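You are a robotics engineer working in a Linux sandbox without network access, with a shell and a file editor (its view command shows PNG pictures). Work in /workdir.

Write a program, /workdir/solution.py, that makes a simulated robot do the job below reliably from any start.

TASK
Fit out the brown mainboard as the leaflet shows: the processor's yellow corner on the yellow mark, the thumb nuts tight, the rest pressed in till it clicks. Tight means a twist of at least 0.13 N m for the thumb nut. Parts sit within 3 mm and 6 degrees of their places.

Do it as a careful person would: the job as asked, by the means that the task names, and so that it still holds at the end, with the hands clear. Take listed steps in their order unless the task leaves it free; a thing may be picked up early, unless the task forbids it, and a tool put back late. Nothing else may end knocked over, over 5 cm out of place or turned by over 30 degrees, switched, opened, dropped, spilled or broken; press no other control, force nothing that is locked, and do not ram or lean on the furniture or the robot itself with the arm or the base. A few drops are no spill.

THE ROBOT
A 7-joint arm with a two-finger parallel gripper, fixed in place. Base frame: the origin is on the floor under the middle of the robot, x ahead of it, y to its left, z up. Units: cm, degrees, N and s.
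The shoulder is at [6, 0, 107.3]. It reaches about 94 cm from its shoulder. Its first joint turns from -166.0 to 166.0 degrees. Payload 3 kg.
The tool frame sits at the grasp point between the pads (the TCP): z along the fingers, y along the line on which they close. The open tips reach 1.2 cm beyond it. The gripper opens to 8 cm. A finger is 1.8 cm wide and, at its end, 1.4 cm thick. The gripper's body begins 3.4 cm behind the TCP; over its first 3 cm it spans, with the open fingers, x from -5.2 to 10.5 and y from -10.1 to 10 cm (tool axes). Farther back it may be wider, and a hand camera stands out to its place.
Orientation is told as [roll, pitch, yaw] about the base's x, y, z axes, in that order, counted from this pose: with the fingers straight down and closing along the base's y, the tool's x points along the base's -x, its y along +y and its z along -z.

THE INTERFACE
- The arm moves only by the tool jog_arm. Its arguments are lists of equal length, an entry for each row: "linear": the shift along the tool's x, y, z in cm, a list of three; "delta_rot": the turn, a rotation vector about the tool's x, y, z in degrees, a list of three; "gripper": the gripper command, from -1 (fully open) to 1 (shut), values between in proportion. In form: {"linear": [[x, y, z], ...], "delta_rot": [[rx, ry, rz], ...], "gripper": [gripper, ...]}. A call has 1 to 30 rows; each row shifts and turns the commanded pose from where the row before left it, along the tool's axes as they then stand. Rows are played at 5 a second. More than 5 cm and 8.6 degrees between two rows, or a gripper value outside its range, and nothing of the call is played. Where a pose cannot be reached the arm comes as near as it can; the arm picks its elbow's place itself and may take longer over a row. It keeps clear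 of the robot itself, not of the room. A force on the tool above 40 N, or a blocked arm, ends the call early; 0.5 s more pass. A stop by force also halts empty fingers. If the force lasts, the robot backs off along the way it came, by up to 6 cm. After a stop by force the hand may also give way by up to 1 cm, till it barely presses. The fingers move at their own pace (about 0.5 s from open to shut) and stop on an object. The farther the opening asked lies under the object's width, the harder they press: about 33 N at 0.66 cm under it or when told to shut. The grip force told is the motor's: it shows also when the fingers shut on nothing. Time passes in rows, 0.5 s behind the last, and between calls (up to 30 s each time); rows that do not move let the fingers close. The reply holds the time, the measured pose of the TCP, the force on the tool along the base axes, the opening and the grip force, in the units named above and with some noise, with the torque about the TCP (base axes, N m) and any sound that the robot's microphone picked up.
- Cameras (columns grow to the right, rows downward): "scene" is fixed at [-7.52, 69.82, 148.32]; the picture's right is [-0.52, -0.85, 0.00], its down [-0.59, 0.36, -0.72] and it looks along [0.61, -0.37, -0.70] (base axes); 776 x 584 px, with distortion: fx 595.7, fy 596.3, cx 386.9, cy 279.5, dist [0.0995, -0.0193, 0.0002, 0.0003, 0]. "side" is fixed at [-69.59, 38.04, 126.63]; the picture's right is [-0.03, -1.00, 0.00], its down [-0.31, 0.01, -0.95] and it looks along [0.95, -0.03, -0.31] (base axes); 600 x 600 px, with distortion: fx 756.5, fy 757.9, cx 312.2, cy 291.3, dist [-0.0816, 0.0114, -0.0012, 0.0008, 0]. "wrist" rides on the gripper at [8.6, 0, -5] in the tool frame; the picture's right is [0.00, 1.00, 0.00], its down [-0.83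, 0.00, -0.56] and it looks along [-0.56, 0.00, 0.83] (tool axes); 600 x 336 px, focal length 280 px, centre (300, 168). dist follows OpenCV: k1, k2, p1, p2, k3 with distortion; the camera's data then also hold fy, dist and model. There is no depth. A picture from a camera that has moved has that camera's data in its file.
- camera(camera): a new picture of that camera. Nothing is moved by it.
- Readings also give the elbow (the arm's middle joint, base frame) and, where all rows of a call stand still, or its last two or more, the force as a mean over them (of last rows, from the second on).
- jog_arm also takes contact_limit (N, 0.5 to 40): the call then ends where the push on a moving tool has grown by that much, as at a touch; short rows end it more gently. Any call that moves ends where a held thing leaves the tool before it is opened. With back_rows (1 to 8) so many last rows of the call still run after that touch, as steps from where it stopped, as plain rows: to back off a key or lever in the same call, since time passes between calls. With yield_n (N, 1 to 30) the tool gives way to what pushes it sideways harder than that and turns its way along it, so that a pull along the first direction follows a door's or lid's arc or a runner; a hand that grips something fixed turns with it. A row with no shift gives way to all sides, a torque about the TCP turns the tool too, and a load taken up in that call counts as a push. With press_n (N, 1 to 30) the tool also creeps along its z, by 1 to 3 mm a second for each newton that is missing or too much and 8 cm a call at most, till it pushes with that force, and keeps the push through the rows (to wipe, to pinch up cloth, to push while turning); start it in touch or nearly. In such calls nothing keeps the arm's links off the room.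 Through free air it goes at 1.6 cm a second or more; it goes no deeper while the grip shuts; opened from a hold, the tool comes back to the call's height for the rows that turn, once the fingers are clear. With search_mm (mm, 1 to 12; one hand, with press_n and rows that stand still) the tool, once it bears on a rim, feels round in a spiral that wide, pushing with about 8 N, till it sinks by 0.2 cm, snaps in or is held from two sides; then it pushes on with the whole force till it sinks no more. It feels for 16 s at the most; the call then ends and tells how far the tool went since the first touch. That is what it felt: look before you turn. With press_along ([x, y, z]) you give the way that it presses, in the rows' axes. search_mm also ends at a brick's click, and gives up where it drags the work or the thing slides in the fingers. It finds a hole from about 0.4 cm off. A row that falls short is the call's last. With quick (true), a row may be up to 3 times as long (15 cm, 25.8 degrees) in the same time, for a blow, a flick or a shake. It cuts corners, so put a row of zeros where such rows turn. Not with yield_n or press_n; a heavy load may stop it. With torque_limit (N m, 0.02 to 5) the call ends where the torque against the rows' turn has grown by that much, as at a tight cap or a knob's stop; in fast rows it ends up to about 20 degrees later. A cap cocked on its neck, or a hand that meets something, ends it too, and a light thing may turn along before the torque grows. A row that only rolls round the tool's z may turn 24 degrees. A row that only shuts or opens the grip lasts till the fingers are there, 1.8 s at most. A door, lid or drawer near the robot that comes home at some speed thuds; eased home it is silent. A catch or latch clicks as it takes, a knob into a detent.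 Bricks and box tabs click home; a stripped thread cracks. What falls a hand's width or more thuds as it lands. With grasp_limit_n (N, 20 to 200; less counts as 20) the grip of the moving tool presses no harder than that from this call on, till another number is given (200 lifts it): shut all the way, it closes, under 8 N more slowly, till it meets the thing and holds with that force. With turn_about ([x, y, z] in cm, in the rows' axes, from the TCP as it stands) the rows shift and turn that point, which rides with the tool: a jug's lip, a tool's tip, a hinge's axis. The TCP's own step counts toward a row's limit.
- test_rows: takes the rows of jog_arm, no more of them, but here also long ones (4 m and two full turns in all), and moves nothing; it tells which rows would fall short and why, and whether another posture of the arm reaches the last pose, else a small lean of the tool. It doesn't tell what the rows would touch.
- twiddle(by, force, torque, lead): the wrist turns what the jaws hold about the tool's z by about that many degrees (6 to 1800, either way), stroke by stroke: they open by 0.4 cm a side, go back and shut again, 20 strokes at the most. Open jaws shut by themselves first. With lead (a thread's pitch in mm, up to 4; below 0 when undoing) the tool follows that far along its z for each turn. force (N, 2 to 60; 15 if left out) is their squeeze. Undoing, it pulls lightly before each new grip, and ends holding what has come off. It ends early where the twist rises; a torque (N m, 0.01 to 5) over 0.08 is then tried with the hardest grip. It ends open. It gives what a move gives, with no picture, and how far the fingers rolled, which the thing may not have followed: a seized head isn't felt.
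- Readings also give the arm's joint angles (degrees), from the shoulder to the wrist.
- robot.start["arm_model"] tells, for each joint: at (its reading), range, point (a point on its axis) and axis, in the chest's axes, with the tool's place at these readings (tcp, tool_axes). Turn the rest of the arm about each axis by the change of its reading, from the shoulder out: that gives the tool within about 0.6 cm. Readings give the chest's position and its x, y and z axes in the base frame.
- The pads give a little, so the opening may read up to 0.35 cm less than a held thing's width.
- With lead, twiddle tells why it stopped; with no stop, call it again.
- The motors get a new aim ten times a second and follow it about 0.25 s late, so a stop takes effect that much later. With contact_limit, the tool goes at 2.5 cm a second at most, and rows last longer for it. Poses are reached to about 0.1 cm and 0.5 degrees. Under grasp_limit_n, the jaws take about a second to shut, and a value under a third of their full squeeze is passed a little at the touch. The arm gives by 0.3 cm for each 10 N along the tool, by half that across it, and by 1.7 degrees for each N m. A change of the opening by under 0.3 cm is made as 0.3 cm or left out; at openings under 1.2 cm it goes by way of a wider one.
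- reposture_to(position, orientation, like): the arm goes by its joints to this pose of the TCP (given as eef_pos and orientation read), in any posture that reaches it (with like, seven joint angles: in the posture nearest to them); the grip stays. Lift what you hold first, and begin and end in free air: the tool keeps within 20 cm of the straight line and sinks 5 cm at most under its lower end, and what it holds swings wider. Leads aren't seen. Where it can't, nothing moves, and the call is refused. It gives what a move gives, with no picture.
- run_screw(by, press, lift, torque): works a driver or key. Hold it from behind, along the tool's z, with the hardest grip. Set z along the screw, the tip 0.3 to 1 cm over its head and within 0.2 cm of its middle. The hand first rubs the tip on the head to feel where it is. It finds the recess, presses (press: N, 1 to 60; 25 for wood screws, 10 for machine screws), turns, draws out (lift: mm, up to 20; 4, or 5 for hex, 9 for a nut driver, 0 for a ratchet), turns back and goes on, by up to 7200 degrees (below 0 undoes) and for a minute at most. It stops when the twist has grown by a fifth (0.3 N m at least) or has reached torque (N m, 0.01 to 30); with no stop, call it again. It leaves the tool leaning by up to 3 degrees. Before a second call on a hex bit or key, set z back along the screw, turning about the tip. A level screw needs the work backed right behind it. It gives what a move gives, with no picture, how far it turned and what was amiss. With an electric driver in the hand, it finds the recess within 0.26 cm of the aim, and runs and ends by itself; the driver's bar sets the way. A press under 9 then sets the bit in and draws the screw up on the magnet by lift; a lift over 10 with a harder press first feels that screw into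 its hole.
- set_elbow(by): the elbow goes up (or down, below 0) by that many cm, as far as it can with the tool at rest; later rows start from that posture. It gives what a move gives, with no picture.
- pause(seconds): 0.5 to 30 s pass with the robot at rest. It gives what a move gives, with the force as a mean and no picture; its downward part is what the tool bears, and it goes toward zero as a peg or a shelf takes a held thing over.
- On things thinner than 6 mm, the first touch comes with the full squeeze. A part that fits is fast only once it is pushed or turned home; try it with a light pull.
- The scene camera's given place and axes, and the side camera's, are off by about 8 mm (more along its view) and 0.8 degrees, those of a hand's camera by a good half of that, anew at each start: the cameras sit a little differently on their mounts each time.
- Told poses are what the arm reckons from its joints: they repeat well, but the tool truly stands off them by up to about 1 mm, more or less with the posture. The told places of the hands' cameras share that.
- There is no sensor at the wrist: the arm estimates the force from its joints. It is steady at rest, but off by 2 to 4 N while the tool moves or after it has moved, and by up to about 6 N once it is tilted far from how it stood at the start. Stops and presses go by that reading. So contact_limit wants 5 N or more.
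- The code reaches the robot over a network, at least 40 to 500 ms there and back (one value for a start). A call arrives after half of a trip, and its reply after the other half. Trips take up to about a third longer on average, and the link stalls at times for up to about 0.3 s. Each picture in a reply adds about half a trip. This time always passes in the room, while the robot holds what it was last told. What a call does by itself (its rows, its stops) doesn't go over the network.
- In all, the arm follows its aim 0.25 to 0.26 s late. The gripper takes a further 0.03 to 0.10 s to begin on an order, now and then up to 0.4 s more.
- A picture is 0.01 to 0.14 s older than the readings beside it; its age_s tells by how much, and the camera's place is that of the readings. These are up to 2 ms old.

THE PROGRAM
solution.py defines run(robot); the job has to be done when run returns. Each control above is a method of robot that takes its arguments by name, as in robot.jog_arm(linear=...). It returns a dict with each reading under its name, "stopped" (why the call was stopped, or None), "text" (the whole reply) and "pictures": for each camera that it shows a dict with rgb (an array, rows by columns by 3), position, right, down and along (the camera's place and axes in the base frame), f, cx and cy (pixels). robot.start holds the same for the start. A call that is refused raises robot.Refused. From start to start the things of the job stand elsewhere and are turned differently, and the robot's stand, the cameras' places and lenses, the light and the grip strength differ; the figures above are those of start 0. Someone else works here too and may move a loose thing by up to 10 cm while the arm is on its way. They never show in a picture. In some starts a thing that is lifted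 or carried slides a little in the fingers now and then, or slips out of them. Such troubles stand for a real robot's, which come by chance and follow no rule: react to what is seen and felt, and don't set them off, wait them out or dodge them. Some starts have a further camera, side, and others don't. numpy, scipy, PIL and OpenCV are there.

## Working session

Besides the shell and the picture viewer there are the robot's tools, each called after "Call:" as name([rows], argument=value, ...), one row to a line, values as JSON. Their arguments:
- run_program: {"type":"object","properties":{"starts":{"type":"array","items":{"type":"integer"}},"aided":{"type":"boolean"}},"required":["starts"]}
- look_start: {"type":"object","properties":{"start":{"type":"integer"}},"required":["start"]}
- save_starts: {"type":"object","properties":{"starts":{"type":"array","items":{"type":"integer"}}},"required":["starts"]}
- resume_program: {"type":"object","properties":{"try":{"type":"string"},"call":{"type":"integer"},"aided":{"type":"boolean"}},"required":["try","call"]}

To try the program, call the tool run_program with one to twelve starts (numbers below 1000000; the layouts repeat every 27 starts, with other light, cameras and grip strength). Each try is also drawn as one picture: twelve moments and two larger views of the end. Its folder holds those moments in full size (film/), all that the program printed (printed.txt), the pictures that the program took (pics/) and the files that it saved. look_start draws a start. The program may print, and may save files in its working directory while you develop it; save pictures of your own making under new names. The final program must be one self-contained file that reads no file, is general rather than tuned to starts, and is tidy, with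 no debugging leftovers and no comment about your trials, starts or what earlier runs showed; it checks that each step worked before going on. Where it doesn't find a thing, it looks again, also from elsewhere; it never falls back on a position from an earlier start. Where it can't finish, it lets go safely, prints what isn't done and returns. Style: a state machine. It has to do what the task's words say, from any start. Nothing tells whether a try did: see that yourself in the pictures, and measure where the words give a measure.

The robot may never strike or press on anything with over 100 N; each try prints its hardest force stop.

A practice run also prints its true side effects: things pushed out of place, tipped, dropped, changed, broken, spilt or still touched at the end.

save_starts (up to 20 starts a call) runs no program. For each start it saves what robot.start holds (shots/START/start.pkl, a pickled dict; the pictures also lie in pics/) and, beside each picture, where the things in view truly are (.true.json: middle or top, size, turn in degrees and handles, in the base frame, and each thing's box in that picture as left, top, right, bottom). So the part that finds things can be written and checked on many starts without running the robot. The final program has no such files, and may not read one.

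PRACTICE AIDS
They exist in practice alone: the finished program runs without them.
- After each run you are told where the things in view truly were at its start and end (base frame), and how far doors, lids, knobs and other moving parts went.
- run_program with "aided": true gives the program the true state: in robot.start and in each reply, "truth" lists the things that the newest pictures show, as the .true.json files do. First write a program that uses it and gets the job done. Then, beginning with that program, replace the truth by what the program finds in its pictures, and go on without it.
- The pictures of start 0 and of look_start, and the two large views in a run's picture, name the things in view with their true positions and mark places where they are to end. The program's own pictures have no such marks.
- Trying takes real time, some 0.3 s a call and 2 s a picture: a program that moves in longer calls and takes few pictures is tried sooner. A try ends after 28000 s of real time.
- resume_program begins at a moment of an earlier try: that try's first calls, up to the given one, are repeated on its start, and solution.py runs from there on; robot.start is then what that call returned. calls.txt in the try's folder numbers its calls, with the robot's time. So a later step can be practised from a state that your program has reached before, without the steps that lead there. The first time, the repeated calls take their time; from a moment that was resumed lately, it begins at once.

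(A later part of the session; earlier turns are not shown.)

```bash
cd /workdir && cat src/d_things.py | sed -n 25,260p
```

```text
BOARD_SOLIDS = [
    block(-12.2, 12.2, -11.3, 11.3, -0.16, 0, "brown"), block(-13.1, 13.1, -12.3, 12.3, MAT, -0.71, "slate"),
    block(2.71, 7.29, -0.48, 4.88, 0, 0.24, "slate"), block(3.33, 6.67, 0.18, 4.22, 0.24, 0.26, "gold"),
    prism([(1.88, -1.25), (2.88, -1.25), (1.88, -0.25)], 0, 0.01, "gold"),
    *slot(4.2, -5.8, 0, 14.2, 0.78, 0.53, 0.85), *slot(4.2, -8.3, 0, 14.2, 0.78, 0.53, 0.85),
    *slot(-5.5, 4.8, 90, 8.9, 0.8, 0.87, 0.87), *slot(-10.8, 7.7, 90, 3.1, 0.8, 0.87, 0.87),
    *slot(-4.4, -7.8, 0, 2.9, 0.98, 0.75, 0.87, "black"), block(2.4, 7.6, -10.85, -9.95, 0, 1.14, "black"),
    *(rod(11.71 * a, 10.81 * b, 0.31, 0, 0.15, "metal") for a, b in CORNERS),
    *(rod(x, y, 0.45, 0, 1.0, "black") for x, y in STUDS), *(rod(x, y, 0.25, 1.0, 2.03, "metal") for x, y in STUDS),
    block(-0.4, 1.2, 9.3, 11.3, 0, 1.43, "metal"), block(1.8, 3.8, 9.3, 11.3, 0, 2.73, "metal"),
    block(4.5, 6.7, 9.3, 11.3, 0, 1.92, "metal"), block(7.6, 9.2, 9.3, 11.3, 0, 2.93, "metal"),
    block(1.9, 8.5, 7.9, 8.6, 0, 1.0, "slate", "vague"),
]


def bounds_of(solids):
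    """The boxes around solids."""
    corners = [np.r_[solid.lower, solid.upper] for solid in solids]
    return Boxes.of([np.c_[c.min(0), c.max(0)].ravel() for c in corners])


def guides(x, y, half_x, half_y, length, height):
    """The corner pieces that guide a part to its place."""
    return [(x + a * (half_x - length), x + a * (half_x + 0.25), y + b * (half_y - length), y + b * (half_y + 0.25),
             0, height) for a, b in CORNERS]


NOTHING = Boxes.of([])
GROUND = Boxes.of([(-90, 90, -17.5, 70, -8, TABLE), (*MAT_SPAN, TABLE, MAT)])
SHEET = Boxes.of([(*MAT_SPAN, MAT - 0.4, MAT - 0.1)])    # the mat as it hides what lies beside it
HOLDERS = Boxes.of([
    (-20.25, -18.75, -2.0, 7.0, MAT, -0.6), (-20.9, -20.25, -1.0, 6.3, MAT, -0.2),              # graphics card
    (-26.25, -24.75, 0.95, 4.15, MAT, -0.6), (-26.95, -26.05, 4.9, 5.7, MAT, -0.5),             # network card
    (-24.45, -21.55, -10.5, -9.5, MAT, -0.65), (16.7, 19.3, -11.1, -7.9, MAT, -0.8),           # cell, processor
    *((21.8, 36.2, y - 0.35, y + 0.35, MAT, -0.9) for y in (9.3, 13.3)),                        # memory
    *((x - 0.6, x + 0.6, y - 0.75, y + 0.75, MAT, 0.55) for x in (23.15, 34.85) for y in (9.3, 13.3)),
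    *((x - 0.25, x + 0.25, -9.75, -9.25, MAT, -0.5) for x in (25, 29, 33, 37)),                 # pegs for the nuts
])
SCENERY = (Boxes.of([(44.0, 74, -15, 4.2, TABLE, -1.4), (17, 27, 21, 34, TABLE, 1.2)])              # tray, mouse
           + Boxes.of([(-27.5, 15.8, 0, 8, 0, 34)]).at(pose([0, 18.2, TABLE], turn(X * -27))))          # leaflet
FURNITURE = HOLDERS + SCENERY + Boxes.of([(-60, 60, 40, 70, TABLE, 40)])    # with all at the back of the table
FIXED = GROUND + FURNITURE
BOARD = Shape(BOARD_SOLIDS, spacing=0.3)
BOARD_BOXES = bounds_of([solid for solid in BOARD_SOLIDS if not 0 < solid.upper[0, 2] < 0.3]) + Boxes.of([
    *guides(-8.8, -7.2, 1.9, 1.9, 0.8, 0.3), *guides(11.0, 2.2, 0.7, 2.3, 0.4, 0.3),
    *guides(-2.4, 3.0, 1.1, 4.0, 0.5, 0.35), *guides(5.0, 2.2, 1.9, 2.25, 0.75, 0.55)])


def ground_height(points):
    """The height of the board, the mat or the table at places."""
    x, y = points[..., 0], points[..., 1]
    on_mat = (MAT_SPAN[0] < x) & (x < MAT_SPAN[1]) & (MAT_SPAN[2] < y) & (y < MAT_SPAN[3])
    return np.where((np.abs(x) < 12.2) & (np.abs(y) < 11.3), 0.0, np.where(on_mat, MAT, TABLE))


@dataclass
class Hold:
    """A piece of a part that the pads can take between them."""
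    axis: int                           # the one across it
    span: tuple
    cost: float = 0.0
    share: float = 0.17                 # of a full bearing, the least that the pads must have
    radius: float = np.inf              # of a round face


@dataclass(eq=False)
class Kind:
    """A kind of part. Its frame is in its middle, and turned like the board's when it is fitted."""
    name: str
    solids: list
    keys: tuple                         # the colours that it is picked out by
    holds: list
    seats: list                         # where its middle belongs
    entry: float                        # how far above its seat it first meets its guides
    holders: list = field(default_factory=list)
    rests: tuple = ()                   # the directions of its sides that it stands firmly on
    turns: tuple = (Z, 1)               # an axis, and in how many turns about it the part is the same
    two_faced: bool = False             # it is the same upside down
    push: tuple = (0, 0, 0)             # where it is pressed home
    body: Boxes = None                  # what it fills, if not the boxes around its solids
    props: list = None                  # poses from which it slides upright when it is let go

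    def __post_init__(self):
        self.shape = Shape(self.solids)
        self.body = self.body or bounds_of(self.solids)
        axis, count = self.turns
        self.twins = pose(axes=turn(axis * np.arange(count)[:, None] * 360 / count))
        if self.two_faced:
            self.twins = np.concatenate([self.twins, self.twins @ about(X, 180)])
        self.outline = self.shape.corners[ConvexHull(self.shape.corners).vertices]
        self.radius = np.linalg.norm(self.outline, axis=1).max()
        self.alike = pose(axes=[r for r in CUBE if cdist(self.outline @ r, self.outline).min(1).max() < 0.2])
        main = bounds_of([solid for solid in self.solids if solid.colour == self.keys[0]]).poses[0]
        self.flips = main @ about(np.eye(3), 180) @ inverse(main)       # half turns that leave its main piece in place

    def resting(self, place, axes, level):
        """The pose with these axes in which the part's lowest point is on that level."""
        return pose([*place[:2], level - (self.shape.corners @ axes[2]).min()], axes)

    def clearance(self, poses):
        """For each pose, how high the part's lowest point is above the ground."""
        points = self.outline @ np.swapaxes(poses[..., :3, :3], -1, -2) + poses[..., None, :3, 3]
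        return (points[..., 2] - ground_height(points)).min(-1)

    def nearest(self, place, like):
        """Of the poses in which the part looks the same, the one nearest to another."""
        twins = place @ self.twins
        return twins[np.argmax(np.sum(twins[:, :3, :3] * like[:3, :3], (1, 2)))]


PROCESSOR = Kind(
    "processor",
    [block(-1.88, 1.88, -2.26, 2.26, -0.2, -0.1, "green"), block(-1.64, 1.64, -1.95, 1.95, -0.1, 0.2, "metal"),
     prism([(-1.62, -1.95), (-0.34, -1.95), (-1.62, -0.7)], 0.2, 0.21, "gold")],
    ("green", "gold"),
    [Hold(0, (-1.88, 1.88, -1.2, 1.2, -0.25, -0.03)), Hold(1, (-0.9, 0.9, -2.26, 2.26, -0.25, -0.03), 0.2)],
    [(5.0, 2.2, 0.46)], 0.35, holders=[(18.0, -9.5, -0.6)], rests=(-Z,), push=(0, 0, 0.2))
SQUARE_SINK = Kind(
    "square heat sink", [block(-1.89, 1.89, -1.9, 1.9, -0.71, 0.75, "teal", "finned")],
    ("teal",), [Hold(0, (-1.9, 1.9, -1.9, 1.9, -0.75, 0.75)), Hold(1, (-1.9, 1.9, -1.9, 1.9, -0.75, 0.75), 0.3)],
    [(-8.8, -7.2, 0.75)], 0.35, rests=(-Z, X, Y), turns=(Z, 2), push=(0, 0, 0.75))
NARROW_SINK = Kind(
    "narrow heat sink", [block(-0.69, 0.69, -2.3, 2.3, -0.96, 1.0, "teal", "finned")],
    ("teal",), [Hold(0, (-0.7, 0.7, -2.3, 2.3, -1.0, 1.0)), Hold(1, (-0.7, 0.7, -2.3, 2.3, -1.0, 1.0), 0.5)],
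    [(11.0, 2.2, 1.0)], 0.35, rests=(-Z, X), turns=(Z, 2), push=(0, 0, 1.0))
CELL = Kind(
    "coin cell", [rod(0, 0, 1.0, -0.155, 0.155, "metal").at(about(X, 90))],
    ("metal",), [Hold(1, (-1.0, 1.0, -0.16, 0.16, -1.0, 1.0), radius=0.97)],
    [(-4.4, -7.8, 1.05)], 0.9, holders=[(-23.0, -10.0, -0.6)], turns=(Y, 8), two_faced=True, push=(0, 0, 1.0),
    body=Boxes.of([(-1.0, 1.0, -0.16, 0.16, -0.45, 0.45), (-0.45, 0.45, -0.16, 0.16, -1.0, 1.0)]))
DRIVE = Kind(
    "blue drive",
    [block(-1.09, 1.09, -4.0, 4.0, -0.58, -0.42, "black"), block(-1.08, 1.08, -3.97, 3.25, -0.42, 0.56, "blue"),
     block(-1.0, 1.0, 3.3, 4.0, -0.42, -0.41, "gold")],
    ("blue",), [Hold(0, (-1.1, 1.1, -3.9, 3.2, -0.55, 0.56)), Hold(2, (-1.1, 1.1, -3.9, 3.2, -0.58, 0.56), 0.5),
                Hold(1, (-1.1, 1.1, -3.97, 3.25, -0.42, 0.56), 0.3)],
    [(-2.4, 3.0, 0.6)], 0.35, rests=(-Z, X, -X, -Y), push=(0, 0, 0.56))
COOLER = Kind(
    "finned cooler",
    [block(-2.8, 2.8, -2.9, 2.9, -1.1, 1.0, "metal", "finned"),
     block(-1.9, 1.9, -1.9, 1.9, -1.6, -1.1, "metal", "vague"),
     *(rod(3.9 * a, 3.9 * b, 0.72, -1.22, -1.03, "metal") for a, b in CORNERS),
     *(rod(3.9 * a, 3.9 * b, 0.28, -1.03, -1.02, "slate") for a, b in CORNERS),
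     *(block(3.0, 5.0, -0.5, 0.5, -1.22, -1.04, "metal").at(about(Z, 45 + 90 * k)) for k in range(4)),
     *(rod(2.4 * a, 2.4 * b, 0.14, 1.0, 1.5, "black") for a, b in CORNERS)],
    ("metal",), [Hold(0, (-2.8, 2.8, -2.2, 2.2, -0.9, 1.0)), Hold(1, (-2.2, 2.2, -2.9, 2.9, -0.9, 1.0), 0.3)],
    [(5.0, 2.2, 2.26)], 1.35, rests=(-Z,), turns=(Z, 2), push=(0, 0, 1.0),
    body=Boxes.of([(-2.8, 2.8, -2.9, 2.9, -1.6, 1.0),
                   *((2.6 * a, 4.6 * a, 2.6 * b, 4.6 * b, -1.25, -1.0) for a, b in CORNERS),
                   *((2.25 * a, 2.55 * a, 2.25 * b, 2.55 * b, 1.0, 1.6) for a, b in CORNERS)]))
NUT = Kind(
    "thumb nut", [rod(0, 0, 0.885, 0.62, 1.85, "gold"), rod(0, 0, 0.465, -1.9, 0.62, "gold")],
    ("gold",),
    [Hold(0, (-0.87, 0.87, -0.3, 0.3, 0.65, 1.85), 0, 0.6), Hold(0, (-0.46, 0.46, -0.3, 0.3, -1.9, 0.5), 2, 0.7)],
    [(x, y, 3.13) for x, y in STUDS], 1.1, rests=(-Z, Y), turns=(Z, 24), push=(0, 0, 1.9),
    body=Boxes.of([(-0.85, 0.85, -0.85, 0.85, 0.6, 1.9), (-0.45, 0.45, -0.45, 0.45, -1.9, 0.6)]))
FAN = Kind(
    "orange fan",
    [prism([(-2.7, -2.9), (2.7, -2.9), (2.9, -2.7), (2.9, 2.7), (2.7, 2.9), (-2.7, 2.9), (-2.9, 2.7), (-2.9, -2.7)],
           -0.7, 0.7, "black"), rod(0, 0, 2.4, -0.71, 0.71, "orange", "vague")],
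    ("orange",), [Hold(0, (-2.9, 2.9, -2.0, 2.0, -0.7, 0.7))],
    [(5.0, 2.2, 3.96)], 0.65, rests=(-Z, X), turns=(Z, 4), two_faced=True, push=(0, 0, 0.7))
MEMORY = Kind(
    "memory stick",
    [block(-6.5, 6.5, -0.29, 0.29, -0.83, 1.8, "red"), block(-6.65, 6.65, -0.07, 0.07, -1.25, -0.83, "black"),
     block(-6.65, 6.65, -0.07, 0.07, -1.8, -1.25, "gold"), block(-0.5, 5.5, -0.3, -0.29, -0.3, 1.3, "white")],
    ("red",), [Hold(1, (-6.5, 6.5, -0.3, 0.3, -0.8, 1.8))],
    [(4.2, -5.8, 1.85), (4.2, -8.3, 1.85)], 0.9, holders=[(29.0, 9.3, 0.2), (29.0, 13.3, 0.2)], push=(0, 0, 1.8))
GRAPHICS = Kind(
    "graphics card",
    [block(0.69, 0.85, -7.35, 7.23, -2.38, 3.0, "navy"), block(-0.79, 0.69, -6.12, 6.0, -2.02, 2.72, "white"),
     block(-0.85, 0.85, 7.23, 7.35, -2.38, 3.4, "metal"), block(0.69, 0.85, -2.55, 5.75, -3.4, -2.38, "gold"),
     rod(-0.37, -0.55, 2.08, -0.85, -0.79, "slate").at(about(Y, 90))],
    ("navy", "gold"),
    [Hold(0, (-0.8, 0.85, -5.9, 5.8, -1.9, 2.7)), Hold(2, (-0.7, 0.6, -5.9, 5.8, -2.02, 2.72), 0.5),
     Hold(2, (0.5, 0.85, -7.3, -2.6, -2.38, 3.0), 1.2), Hold(2, (0.5, 0.85, -2.5, 5.7, -3.4, 3.0), 1.2)],
    [(-6.27, 3.2, 3.45)], 0.9, holders=[(-20.27, 0.9, 1.8)], rests=(Y, X, -X), push=(0.3, 1.6, 3.0))
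NETWORK = Kind(
    "network card",
    [block(0.59, 0.75, -2.97, 2.83, -1.7, 2.42, "green"), block(-0.21, 0.59, -2.06, 0.33, -0.37, 2.01, "black"),
     block(-0.65, 0.59, 0.85, 2.83, -0.58, 1.02, "metal"), block(-0.74, 0.75, 2.83, 2.95, -1.7, 2.82, "metal"),
     block(0.59, 0.75, -0.97, 1.24, -2.78, -1.7, "gold")],
    ("green",),
    [Hold(0, (-0.21, 0.75, -2.06, 0.33, -0.37, 2.01)), Hold(1, (-0.21, 0.59, -2.06, 2.95, -0.37, 2.01), 0.3),
     Hold(1, (0.4, 0.75, -2.97, 2.95, -1.7, 2.42), 1.2),
     Hold(2, (-0.21, 0.59, -2.06, 0.33, -0.37, 2.01), 0.5), Hold(2, (-0.65, 0.59, 0.85, 2.83, -0.58, 1.02), 0.5),
     Hold(2, (0.4, 0.75, -0.9, 1.2, -2.78, 2.42), 1.2)],
    [(-11.47, 7.57, 2.85)], 0.9, holders=[(-26.17, 2.4, 1.2)], rests=(X, Y), push=(0.67, 0.13, 2.42))

# The cell looks the same at any turn, but it clicks only about as it stood in its holder. So it is not rolled.
STANDING = {CELL: dataclasses.replace(CELL, turns=(Z, 1), two_faced=False)}

# Thin parts that have fallen flat can be taken only by their edges. The cell is then swivelled upright against the
# processor's block. A stick is laid over the cheeks at the end of a holder, from where it tips into a steep slant.
LYING = {
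    CELL: dataclasses.replace(
        CELL, holds=[Hold(0, (-1.0, 1.0, -0.25, 0.25, -0.15, 0.15), 0, 0.3)], rests=(Y,),
        props=[pose((18.0, -9.5, -0.48), turn(Z * yaw)) @ pose(Y * out, turn(X * -50))
               for yaw, out in ((0, 1.75), (90, 1.45), (180, 1.75), (270, 1.45))]),
    MEMORY: dataclasses.replace(
        MEMORY, holds=[Hold(2, (-6.5, 6.5, -0.3, 0.3, -1.8, 1.8), 0, 0.5)], rests=(Y, -Y),
        props=[pose((21.92, 9.1, 0.84), turn(Y * 90)) @ about(Z, yaw) for yaw in (90, -90)]),
}

STEPS = [[PROCESSOR], [SQUARE_SINK, NARROW_SINK], [CELL, DRIVE], [COOLER], [NUT], [FAN], [MEMORY],
         [GRAPHICS, NETWORK]]           # the leaflet's order
KINDS = [kind for step in STEPS for kind in step]


@dataclass(eq=False)
class Part:
    kind: Kind
    pose: np.ndarray = None             # None while it isn't known where it is
    flat: bool = True                   # it rests squarely on the ground or in a holder
    views: list = field(default_factory=list)   # those that it was last found in
    examined: bool = False              # they were taken from near by
    seat: tuple = None                  # the seat that it has been put on
    done: bool = False
    moved_aside: bool = False
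    setbacks: int = 0
    failed: list = field(default_factory=list)  # poses of the tool that haven't worked with it
    mistaken: np.ndarray = None         # a pose that it seemed to be in and was not

    @property
    def lying(self):
        return self.kind in LYING and abs(self.pose[2, 1]) > 0.78

    @property
    def boxes(self):
        return NOTHING if self.pose is None else self.kind.body.at(self.pose)


def boxes_of(parts, start=NOTHING):
    return sum((part.boxes for part in parts), start)
```

```bash
cd /workdir && cat src/e_plan.py
```

```text
# ---------------------------------------------------------------------------------------------
# Planning: grasps, stops on the way, paths and viewpoints
# ---------------------------------------------------------------------------------------------

STEEPEST = 62.0                         # how far the fingers may lean from straight down
SKEWS = [[(0, 0)]] + [[(twist, roll), (-twist, -roll)] for twist, roll in     # how askew they may meet a part
                      ((5, 0), (9, 0), (14, 0), (0, 7), (19, 0), (0, 14), (26, 0), (0, 21))]
HOVER = 4.0                             # how far from a grasp, at least, the hand takes its last look
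STOP_COST = 5.0                         # of setting a part down in between


def openings(width, skew=(0, 0)):
    """The openings with which a part of that width is met and is let go."""
    return min(max(width + 1.0 + np.hypot(*skew) / 40, 1.6), FULL_OPENING), min(max(width + 0.6, 1.3), FULL_OPENING)


def askew(tools, twist, roll):
    """The tool twisted about the vertical or rolled about its x, in the pads' middle. Where they can't meet a part
    squarely they meet it so, and square it as they shut."""
    middles = tools @ pose(0.5 * Z)
    return pose(middles[..., :3, 3], turn(Z * twist) @ middles[..., :3, :3] @ turn(X * roll)) @ pose(-0.5 * Z)


@dataclass
class Grasps:
    """All ways to hold a kind of part."""
    tools: np.ndarray                   # the tool's poses in the part's frame
    widths: np.ndarray
    costs: np.ndarray
    contacts: np.ndarray                # the middle of where the pads bear
    groups: np.ndarray                  # the same number for grasps that differ only in place


@functools.lru_cache(maxsize=None)
def grasps_of(kind):
    rows = []
    depths = np.r_[0.3:2.0:0.12, 2.1:4.3:0.3]
    for hold in kind.holds:
        low, high = np.array(hold.span, float).reshape(3, 2).T
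        middle, across, plane = (low + high) / 2, np.eye(3)[hold.axis], np.delete(np.eye(3), hold.axis, 0)
        half = plane @ (high - low) / 2
        lines = [(np.arange(n) + 0.5) / n * 2 * h - h for h, n in zip(half, np.clip(half * 24, 9, 60).astype(int))]
        face = np.array(list(itertools.product(*lines)))
        area = 4 * np.prod(half) / len(face)
        face = face[np.linalg.norm(face, axis=1) < hold.radius] @ plane
        enough = np.prod(np.minimum(2 * half, 1.4))
        for angle in np.arange(0, 360 / (kind.turns[1] if across @ kind.turns[0] else 1), 7.5):
            along = turn(across * angle) @ plane[1]
            side = np.cross(across, along)
            offsets = np.linspace(-1, 1, 13) * (np.abs(face @ side).max() + 0.5)
            beside = np.abs(face @ side - offsets[:, None]) < 0.8
            tips = np.where(beside, face @ along, np.inf).min(1)[:, None] + depths
            bears = (beside[:, None] & (np.abs(face @ along - tips[..., None] + 0.9) < 0.8)).reshape(-1, len(face))
            places = (offsets[:, None, None] * side + (tips[..., None] - TIP) * along).reshape(-1, 3)
            share = np.minimum(bears.sum(1) * area / enough, 1)
            good = share > hold.share
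            contacts = bears[good] @ face / bears[good].sum(1, keepdims=True)
            costs = (hold.cost + 2.5 * (1 - share[good]) + 0.8 * np.abs((contacts - places[good]) @ side)
                     + 0.12 * np.linalg.norm((middle + contacts) @ plane.T, axis=1))
            for flip in (1, -1):
                rows.append((pose(middle + places[good], np.array([flip * side, flip * across, along]).T),
                             np.full(good.sum(), (high - low) @ across), costs, middle + contacts,
                             np.full(good.sum(), len(rows))))
    return Grasps(*(np.concatenate(column) for column in zip(*rows)))


def retreat(tools):
    """The way up and out of a grasp, which lies in the plane of the pads."""
    across = tools[..., :3, 1]
    return unit(Z - across * across[..., 2:])


def least_room(boxes, tools, obstacles, most):
    """For each pose of the tool, the room that boxes carried by it have."""
    return boxes.at(tools).room(obstacles, most).reshape(len(tools), -1).min(1)


def arm_cost(arm, tools, obstacles):
    """How awkward poses are for the arm; infinite where it can't reach them or has no room."""
    joints, reached, points = arm.solve(tools)
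    links = np.stack([points[:, 5], (2 * points[:, 5] + points[:, 3]) / 3], 1).reshape(-1, 3)
    room = Boxes(pose(links), np.full((len(links), 3), 6.0)).room(obstacles, 1.0).reshape(-1, 2).min(1)
    spare = np.minimum(joints - arm.kinematics.low, arm.kinematics.high - joints)
    cost = np.maximum(1 - spare / 20, 0) ** 2 @ [1, 1, 1, 3, 1, 1, 1] + 0.3 * ((joints[:, 6] + 45) / 120) ** 2
    cost += np.clip((22 - joints[:, 5]) / 12, 0, 3)     # a straight wrist may turn over
    return np.where(reached & (room > 0), cost, np.inf)


@dataclass
class Stance:
    """Poses that a part is taken from or may be put in, with what stands in the hand's way there."""
    role: str                           # "start", "seat", "spot" or "prop"
    poses: np.ndarray
    extra: np.ndarray                   # a cost for each pose
    obstacles: Boxes
    failed: list                        # poses of the tool that are better avoided
    skew: tuple = (0, 0)

    def lean_cost(self, kind, grasps, chosen):
        """For each grasp and pose: the cost of how the hand leans; infinite with the fingers in the ground."""
        ups, index = np.unique(np.c_[self.poses[:, 2].round(2), ground_height(self.poses[:, :3, 3])],
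                               axis=0, return_inverse=True)
        tools = askew(grasps.tools[chosen], 0, self.skew[1])
        side, across, along, height = np.einsum("pj,gjk->kgp", ups[:, :4], tools)
        lean = np.degrees(np.arccos(np.clip(-along, -1, 1)))
        tips = height + TIP * along - 0.9 * np.abs(side) - (grasps.widths[chosen, None] / 2 + 1.4) * np.abs(across)
        ground = np.minimum(ups[:, 4], ups[:, 3] + (kind.shape.corners @ ups[:, :3].T).min(0))
        cost = np.where((lean < STEEPEST) & (tips > ground + 0.05), (lean / 32) ** 2 + 4 * across ** 2, np.inf)
        if self.role == "seat":
            cost += 0.3 * np.linalg.norm((grasps.contacts[chosen] - kind.push)[:, :2], axis=1)[:, None]
        cost += np.abs(self.skew) @ [0.15, 0.4] * (1 + 1.5 * grasps.costs[chosen, None])
        return cost[:, index.ravel()] + self.extra

    def cost(self, arm, kind, grasps, chosen):
        """The whole cost for each grasp and pose, with the room for the hand and the arm's reach."""
        costs = self.lean_cost(kind, grasps, chosen)
        for width in np.unique(grasps.widths[chosen]):
            g, p = np.nonzero(np.isfinite(costs) & (grasps.widths[chosen] == width)[:, None])
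            tools = askew(self.poses[p] @ grasps.tools[chosen[g]], *self.skew)
            fingers = finger_boxes(width, openings(width, self.skew)[self.role != "start"])
            for boxes, least, ample, lifts in ((fingers, 0.05, 0.35, (0, 1.2)), (HAND_BOXES, 0.3, 1.3, (0, 3))):
                if len(g):
                    room = np.min([least_room(boxes, shifted(tools, lift * retreat(tools)), self.obstacles, ample)
                                   for lift in lifts], 0)
                    costs[g, p] += np.where(room < least, np.inf, 1.5 * (1 - room / ample) ** 2)
                    g, p, tools = (a[room >= least] for a in (g, p, tools))
            if len(g):
                costs[g, p] += arm_cost(arm, tools, self.obstacles)
            for failed in self.failed:
                unlike = np.linalg.norm((tools - failed)[:, :3] * [3, 3, 3, 0.7], axis=(1, 2))
                costs[g, p] += 2.5 * np.exp(-unlike ** 2)
        return costs


@dataclass
class Move:
    """One pick and place."""
    cost: float
    grasp: np.ndarray = None            # the tool in the part's frame
    width: float = 0.0
    start: np.ndarray = None
    end: np.ndarray = None
    role: str = ""
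    skew: tuple = (0, 0)

    @property
    def tool(self):
        """Where the tool takes the part."""
        return askew(self.start @ self.grasp, *self.skew)


def costs_of(moves):
    return np.array([move.cost for move in moves])


def link(arm, kind, first, second):
    """The cheapest moves from one stance to another: a list with one for each pose of either."""
    grasps = grasps_of(kind)
    every = np.arange(len(grasps.costs))
    plain = grasps.costs + sum(s.lean_cost(kind, grasps, every).min(1, initial=np.inf) for s in (first, second))
    order = every[np.isfinite(plain)]
    if first.role == "start":
        tools = askew((first.poses[:, None] @ grasps.tools[order]).reshape(-1, 4, 4), *first.skew)
        order = order[(arm.spare_reach(tools) > 0).reshape(len(first.poses), -1).any(0)]
    order = order[np.lexsort((plain[order], grasps.groups[order]))]
    rank = np.arange(len(order)) - np.searchsorted(grasps.groups[order], grasps.groups[order])
    order = order[np.argsort(plain[order] + 0.2 * np.sqrt(rank))]
    moves = [[Move(np.inf)] * len(s.poses) for s in (first, second)]
    few, many = sorted((first, second), key=lambda s: len(s.poses))
    best, work, size = np.inf, 0, int(np.clip(3000 / max(len(many.poses), 1), 20, 150))
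    for chosen in np.split(order, range(size, len(order), size)):
        if not len(chosen) or best < plain[chosen].min() + 0.4 or work > 12000:
            break
        clear = np.zeros(len(chosen), bool)
        for width in np.unique(grasps.widths[chosen]):
            same = grasps.widths[chosen] == width
            hand = finger_boxes(width + 0.1, openings(width)[0]) + HAND_BOXES.grown(0.25)
            clear[same] = least_room(hand, grasps.tools[chosen[same]], kind.body, 0.1) > 0.01
        chosen = chosen[clear]
        near = few.cost(arm, kind, grasps, chosen)
        work += near.size / 5
        chosen, near = chosen[np.isfinite(near).any(1)], near[np.isfinite(near).any(1)]
        if not len(chosen):
            continue
        far = many.cost(arm, kind, grasps, chosen)
        work += far.size
        tables = (near, far) if few is first else (far, near)
        for side, table in enumerate(tables):
            totals = table + (grasps.costs[chosen] + tables[1 - side].min(1))[:, None]
            for p, g in enumerate(totals.argmin(0)):
                if totals[g, p] < moves[side][p].cost:
                    a, b = (p, tables[1][g].argmin()) if side == 0 else (tables[0][g].argmin(), p)
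                    moves[side][p] = Move(totals[g, p], grasps.tools[chosen[g]], grasps.widths[chosen[g]],
                                          first.poses[a], second.poses[b], second.role, first.skew)
                    best = min(best, totals[g, p])
    return moves


@dataclass
class Planner:
    """Plans the moves of one part among the others."""
    arm: Arm
    part: Part
    others: list
    board: np.ndarray                   # the board's pose
    aside: bool = False                 # the part is only to be put out of the way
    more_rests: tuple = ()              # sides that it may be put down on though it isn't firm on them

    def __post_init__(self):
        self.kind = (LYING if self.part.lying else STANDING).get(self.part.kind, self.part.kind)
        self.standing = boxes_of(self.others, FURNITURE + BOARD_BOXES.at(self.board))
        self.obstacles = self.standing + GROUND

    def stance_at(self, role, places):
        """The stance of those given places that no loose part lies over."""
        free = []
        for place in places:
            over = [other for other in self.others if other.pose is not None and other.seat is None
                    and (role != "start" or other.pose[2, 3] > place[2, 3])]
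            rising = shifted(np.array([place] * 3), np.outer([0.3, 1.5, 3], Z))
            if least_room(self.kind.body, rising, boxes_of(over), 1).min() > -0.08:
                free.append(place)
        poses = (np.reshape(free, (-1, 1, 4, 4)) @ self.kind.twins).reshape(-1, 4, 4)
        turned = 3 - np.sum(poses[:, :3, :3] * self.part.pose[:3, :3], (1, 2))
        return Stance(role, poses, 0.1 * turned * (self.kind is COOLER), self.obstacles, self.part.failed)

    def spots(self, rest):
        """The stance of free spots on the mat, or on the table beside it, where the part can stand on that side."""
        kind = self.kind
        axes = turn(swing(rest, -Z))
        spots = np.array([(x, y) for x in np.r_[-53:-16:2.0, 17:38:2.0] for y in np.arange(-13, 12, 2.0)])
        poses = np.array([[kind.resting(spot, turn(Z * yaw) @ axes, level) for yaw in range(0, 360, 30)]
                          for spot, level in zip(spots, ground_height(spots))])
        corners = np.einsum("syij,cj->syci", poses[..., :2, :3], kind.body.corners()) + poses[..., None, :2, 3]
        same = ground_height(corners) == ground_height(spots)[:, None, None]
        level = np.all(same & (corners[..., 1] > MAT_SPAN[2]), 2)
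        room = least_room(kind.body, poses.reshape(-1, 4, 4), self.standing, 4).reshape(level.shape)
        away = np.linalg.norm(spots - self.part.pose[:2, 3], axis=1)
        cost = (0.15 * np.abs(away - 14) if self.aside else 0.03 * away) + 0.8 * (ground_height(spots) < MAT)
        cost = np.where(level & (room > 1.0), cost[:, None] + 0.25 * (4 - room), np.inf)
        score, kept = np.minimum(cost, 5).mean(1) - 0.6 * (spots[:, 1] < -12), []
        while len(kept) < 8 and score.min() < 4.3:
            kept.append(np.argmin(score))
            score[np.linalg.norm(spots - spots[kept[-1]], axis=1) < 6] = np.inf
        good = np.isfinite(cost[kept])
        poses = poses[kept][good]
        height = poses[:, 2, 3] - ground_height(poses[:, :3, 3])
        return Stance("spot", poses, cost[kept][good] + 2 * height * self.aside, self.obstacles, self.part.failed)

    def put_down(self, grasp, width):
        """The best pose to put the part down in, held as it is: where it came from, or a free spot."""
        held = Grasps(grasp[None], np.array([width]), np.zeros(1), np.zeros((1, 3)), np.zeros(1))
        back = Stance("spot", self.part.pose[None], np.array([0.0 if self.part.flat else 6.0]), self.obstacles, [])
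        stances = [back] + [stance for stance in map(self.spots, self.kind.rests) if len(stance.poses)]
        costs = np.concatenate([stance.cost(self.arm, self.kind, held, np.arange(1))[0] for stance in stances])
        return np.concatenate([stance.poses for stance in stances])[costs.argmin()]

    def next_move(self, seats):
        """The part's next move towards one of the seats, by up to two stops, with the cost of the whole way."""
        arm, kind = self.arm, self.kind
        start = self.stance_at("start", [self.part.pose])
        last = dataclasses.replace(self, others=[]) if self.aside else self
        goal = (last.stance_at("prop", kind.props) if kind.props else
                last.stance_at("seat", [self.board @ pose(seat) for seat in seats]))

        @functools.cache
        def stops():
            """The stances for stops, each with the cost of the way on from its poses."""
            found = [self.spots(rest) for rest in kind.rests + self.more_rests]
            return [(stop, costs_of(link(arm, kind, stop, goal)[0])) for stop in found if len(stop.poses)]

        @functools.cache
        def longer_way(k):
            """The cost of the way on from the poses of a stop, by one more stop."""
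            first = stops()[k][0]
            ways = [costs_of(link(arm, kind, first, second)[0]) + STOP_COST + onward.min()
                    for second, onward in stops() if second is not first and np.isfinite(onward).any()]
            return np.min(ways + [stops()[k][1]], 0)

        best = Move(np.inf)
        for skews in SKEWS if len(start.poses) and len(goal.poses) else ():
            for start.skew in skews:
                if not self.aside:
                    best = min(link(arm, kind, start, goal)[0] + [best], key=lambda move: move.cost)
                for k, (stop, onward) in enumerate(stops() if best.cost > STOP_COST + 4.5 else ()):
                    moves = link(arm, kind, start, stop)[1]
                    costs = costs_of(moves) + STOP_COST
                    if np.isfinite(costs).any() and not np.isfinite(costs + onward).any():
                        onward = longer_way(k)
                    costs += 0.3 * np.minimum(onward, 50) if self.aside else onward
                    if costs.min() < best.cost:
                        best = dataclasses.replace(moves[costs.argmin()], cost=costs.min())
            if best.cost < (6.0 if best.role == "seat" else np.inf):
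                break
        return best


def way_out(arm, tool, part, obstacles):
    """The shift that takes the open hand clear of a part: back along the fingers if there is room, else up."""
    lengths = np.arange(0.5, 12.1, 0.5)
    hand = HAND_BOXES + finger_boxes(arm.opening)
    around = obstacles + part
    enough = min(least_room(hand, tool[None], around, 1)[0], 0.25) - 0.1
    for way in (-tool[:3, 2], unit(retreat(tool) - tool[:3, 2]), retreat(tool)):
        tools = shifted(np.array([tool] * len(lengths)), np.outer(lengths, way))
        clear = (least_room(finger_boxes(0, arm.opening), tools, part, 1) > 0.9) & (lengths >= HOVER)
        count = np.argmax(clear) + 1 if clear.any() else len(lengths)
        if least_room(hand, tools[:count], around, 1).min() > enough and arm.solve(tools[count - 1])[1][0]:
            break
    return way * lengths[count - 1]


def route(arm, end, obstacles, load=None):
    """Poses that take the hand, and the boxes that it carries, over the obstacles to a pose; or None."""
    start = arm.tool
    boxes = HAND_BOXES + finger_boxes(min(arm.width, arm.opening) if load is None else arm.width, arm.opening)
    boxes = boxes if load is None else boxes + load
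    needed = np.clip(least_room(boxes, np.array([start, end]), obstacles, 1).min() - 0.1, 0.3, 0.9)
    lowest = min(start[2, 3], end[2, 3])
    for detour in (0.0, 12.0, 24.0):
        for height in lowest + np.array([0, 1.5, 3, 5, 7.5, 10, 14, 19]):
            points = [shifted(t, Z * max(height - t[2, 3], 0)) for t in (start, end)]
            if detour:
                middle = arm.line(*points, 1.0, 2.0)
                middle = middle[len(middle) // 2]
                inward = (arm.shoulder - middle[:3, 3]) * [1, 1, 0]
                points.insert(1, shifted(middle, unit(inward) * detour * np.sign(np.linalg.norm(inward) - 50)))
            over = np.array([p for a, b in zip(points, points[1:]) for p in arm.line(a, b, 1.5, 4.0)])
            from_ends = np.min([np.linalg.norm(over[:, :2, 3] - t[:2, 3], axis=1) for t in (start, end)], 0)
            wanted = np.minimum((needed if height == lowest else 1.0) + 0.15 * from_ends, 1.8)
            if np.any(least_room(boxes, over, obstacles, 2) < wanted):
                continue
            points = [start] + points + [end]
            path = [p for a, b in zip(points, points[1:]) if max(gap(a, b)) > 1e-6 for p in arm.line(a, b) + [b]]
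            if not path or np.isfinite(arm_cost(arm, np.array(path[len(path) // 6:]), obstacles)).all():
                return path + [end]
    return None


def upright_over(arm, point, opening, obstacles):
    """The pose of the tool, fingers down and the TCP at a point, that has the most room; None if none has any."""
    tools = pose(point, np.array([tool_axes(yaw) for yaw in range(0, 360, 15)]))
    room = least_room(HAND_BOXES + finger_boxes(opening), tools, obstacles, 1)
    costs = np.where(room > 0.05, arm_cost(arm, tools, obstacles) - room, np.inf)
    return tools[costs.argmin()] if np.isfinite(costs.min()) else None


def viewpoint(arm, target, distance, obstacles, yaw=None, tilt=0.0, others=()):
    """A pose of the tool, as near as may be to the wished one, from which the camera sees the target
    from another side than the other views do. None if there is none."""
    present = split_axes(arm.tool[:3, :3])[1] - 90
    wishes = np.array(list(itertools.product(np.arange(-180, 180, 22.5), (0, 12, 24, -12, -24, -36), (0, 2.5, 5, 9))))
    cost = np.abs(wishes) @ [1 / (150 if yaw is None else 45), 1 / 15, 1 / 3]
    wishes += [present if yaw is None else yaw, tilt, distance]
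    axes = np.array([tool_axes(*wish[:2]) for wish in wishes]) @ CAMERA_MOUNT[:3, :3]
    eyes = target - axes[:, :, 2] * wishes[:, 2:]
    tools = pose(eyes, axes) @ inverse(CAMERA_MOUNT)
    for view in others:
        cost += np.maximum(55 - angle_between(eyes - target, view.eye - target), 0) / 12
    cost += 4 * (obstacles.cast(target + 0.8 * Z, eyes - target) < 1)
    for chosen in np.array_split(np.argsort(cost), 8):
        room = least_room(HAND_BOXES + finger_boxes(arm.opening), tools[chosen], obstacles, 1.5)
        total = cost[chosen] + np.where(room > 1.4, arm_cost(arm, tools[chosen], obstacles), np.inf)
        if np.isfinite(total).any():
            return tools[chosen[total.argmin()]]
    return None
```

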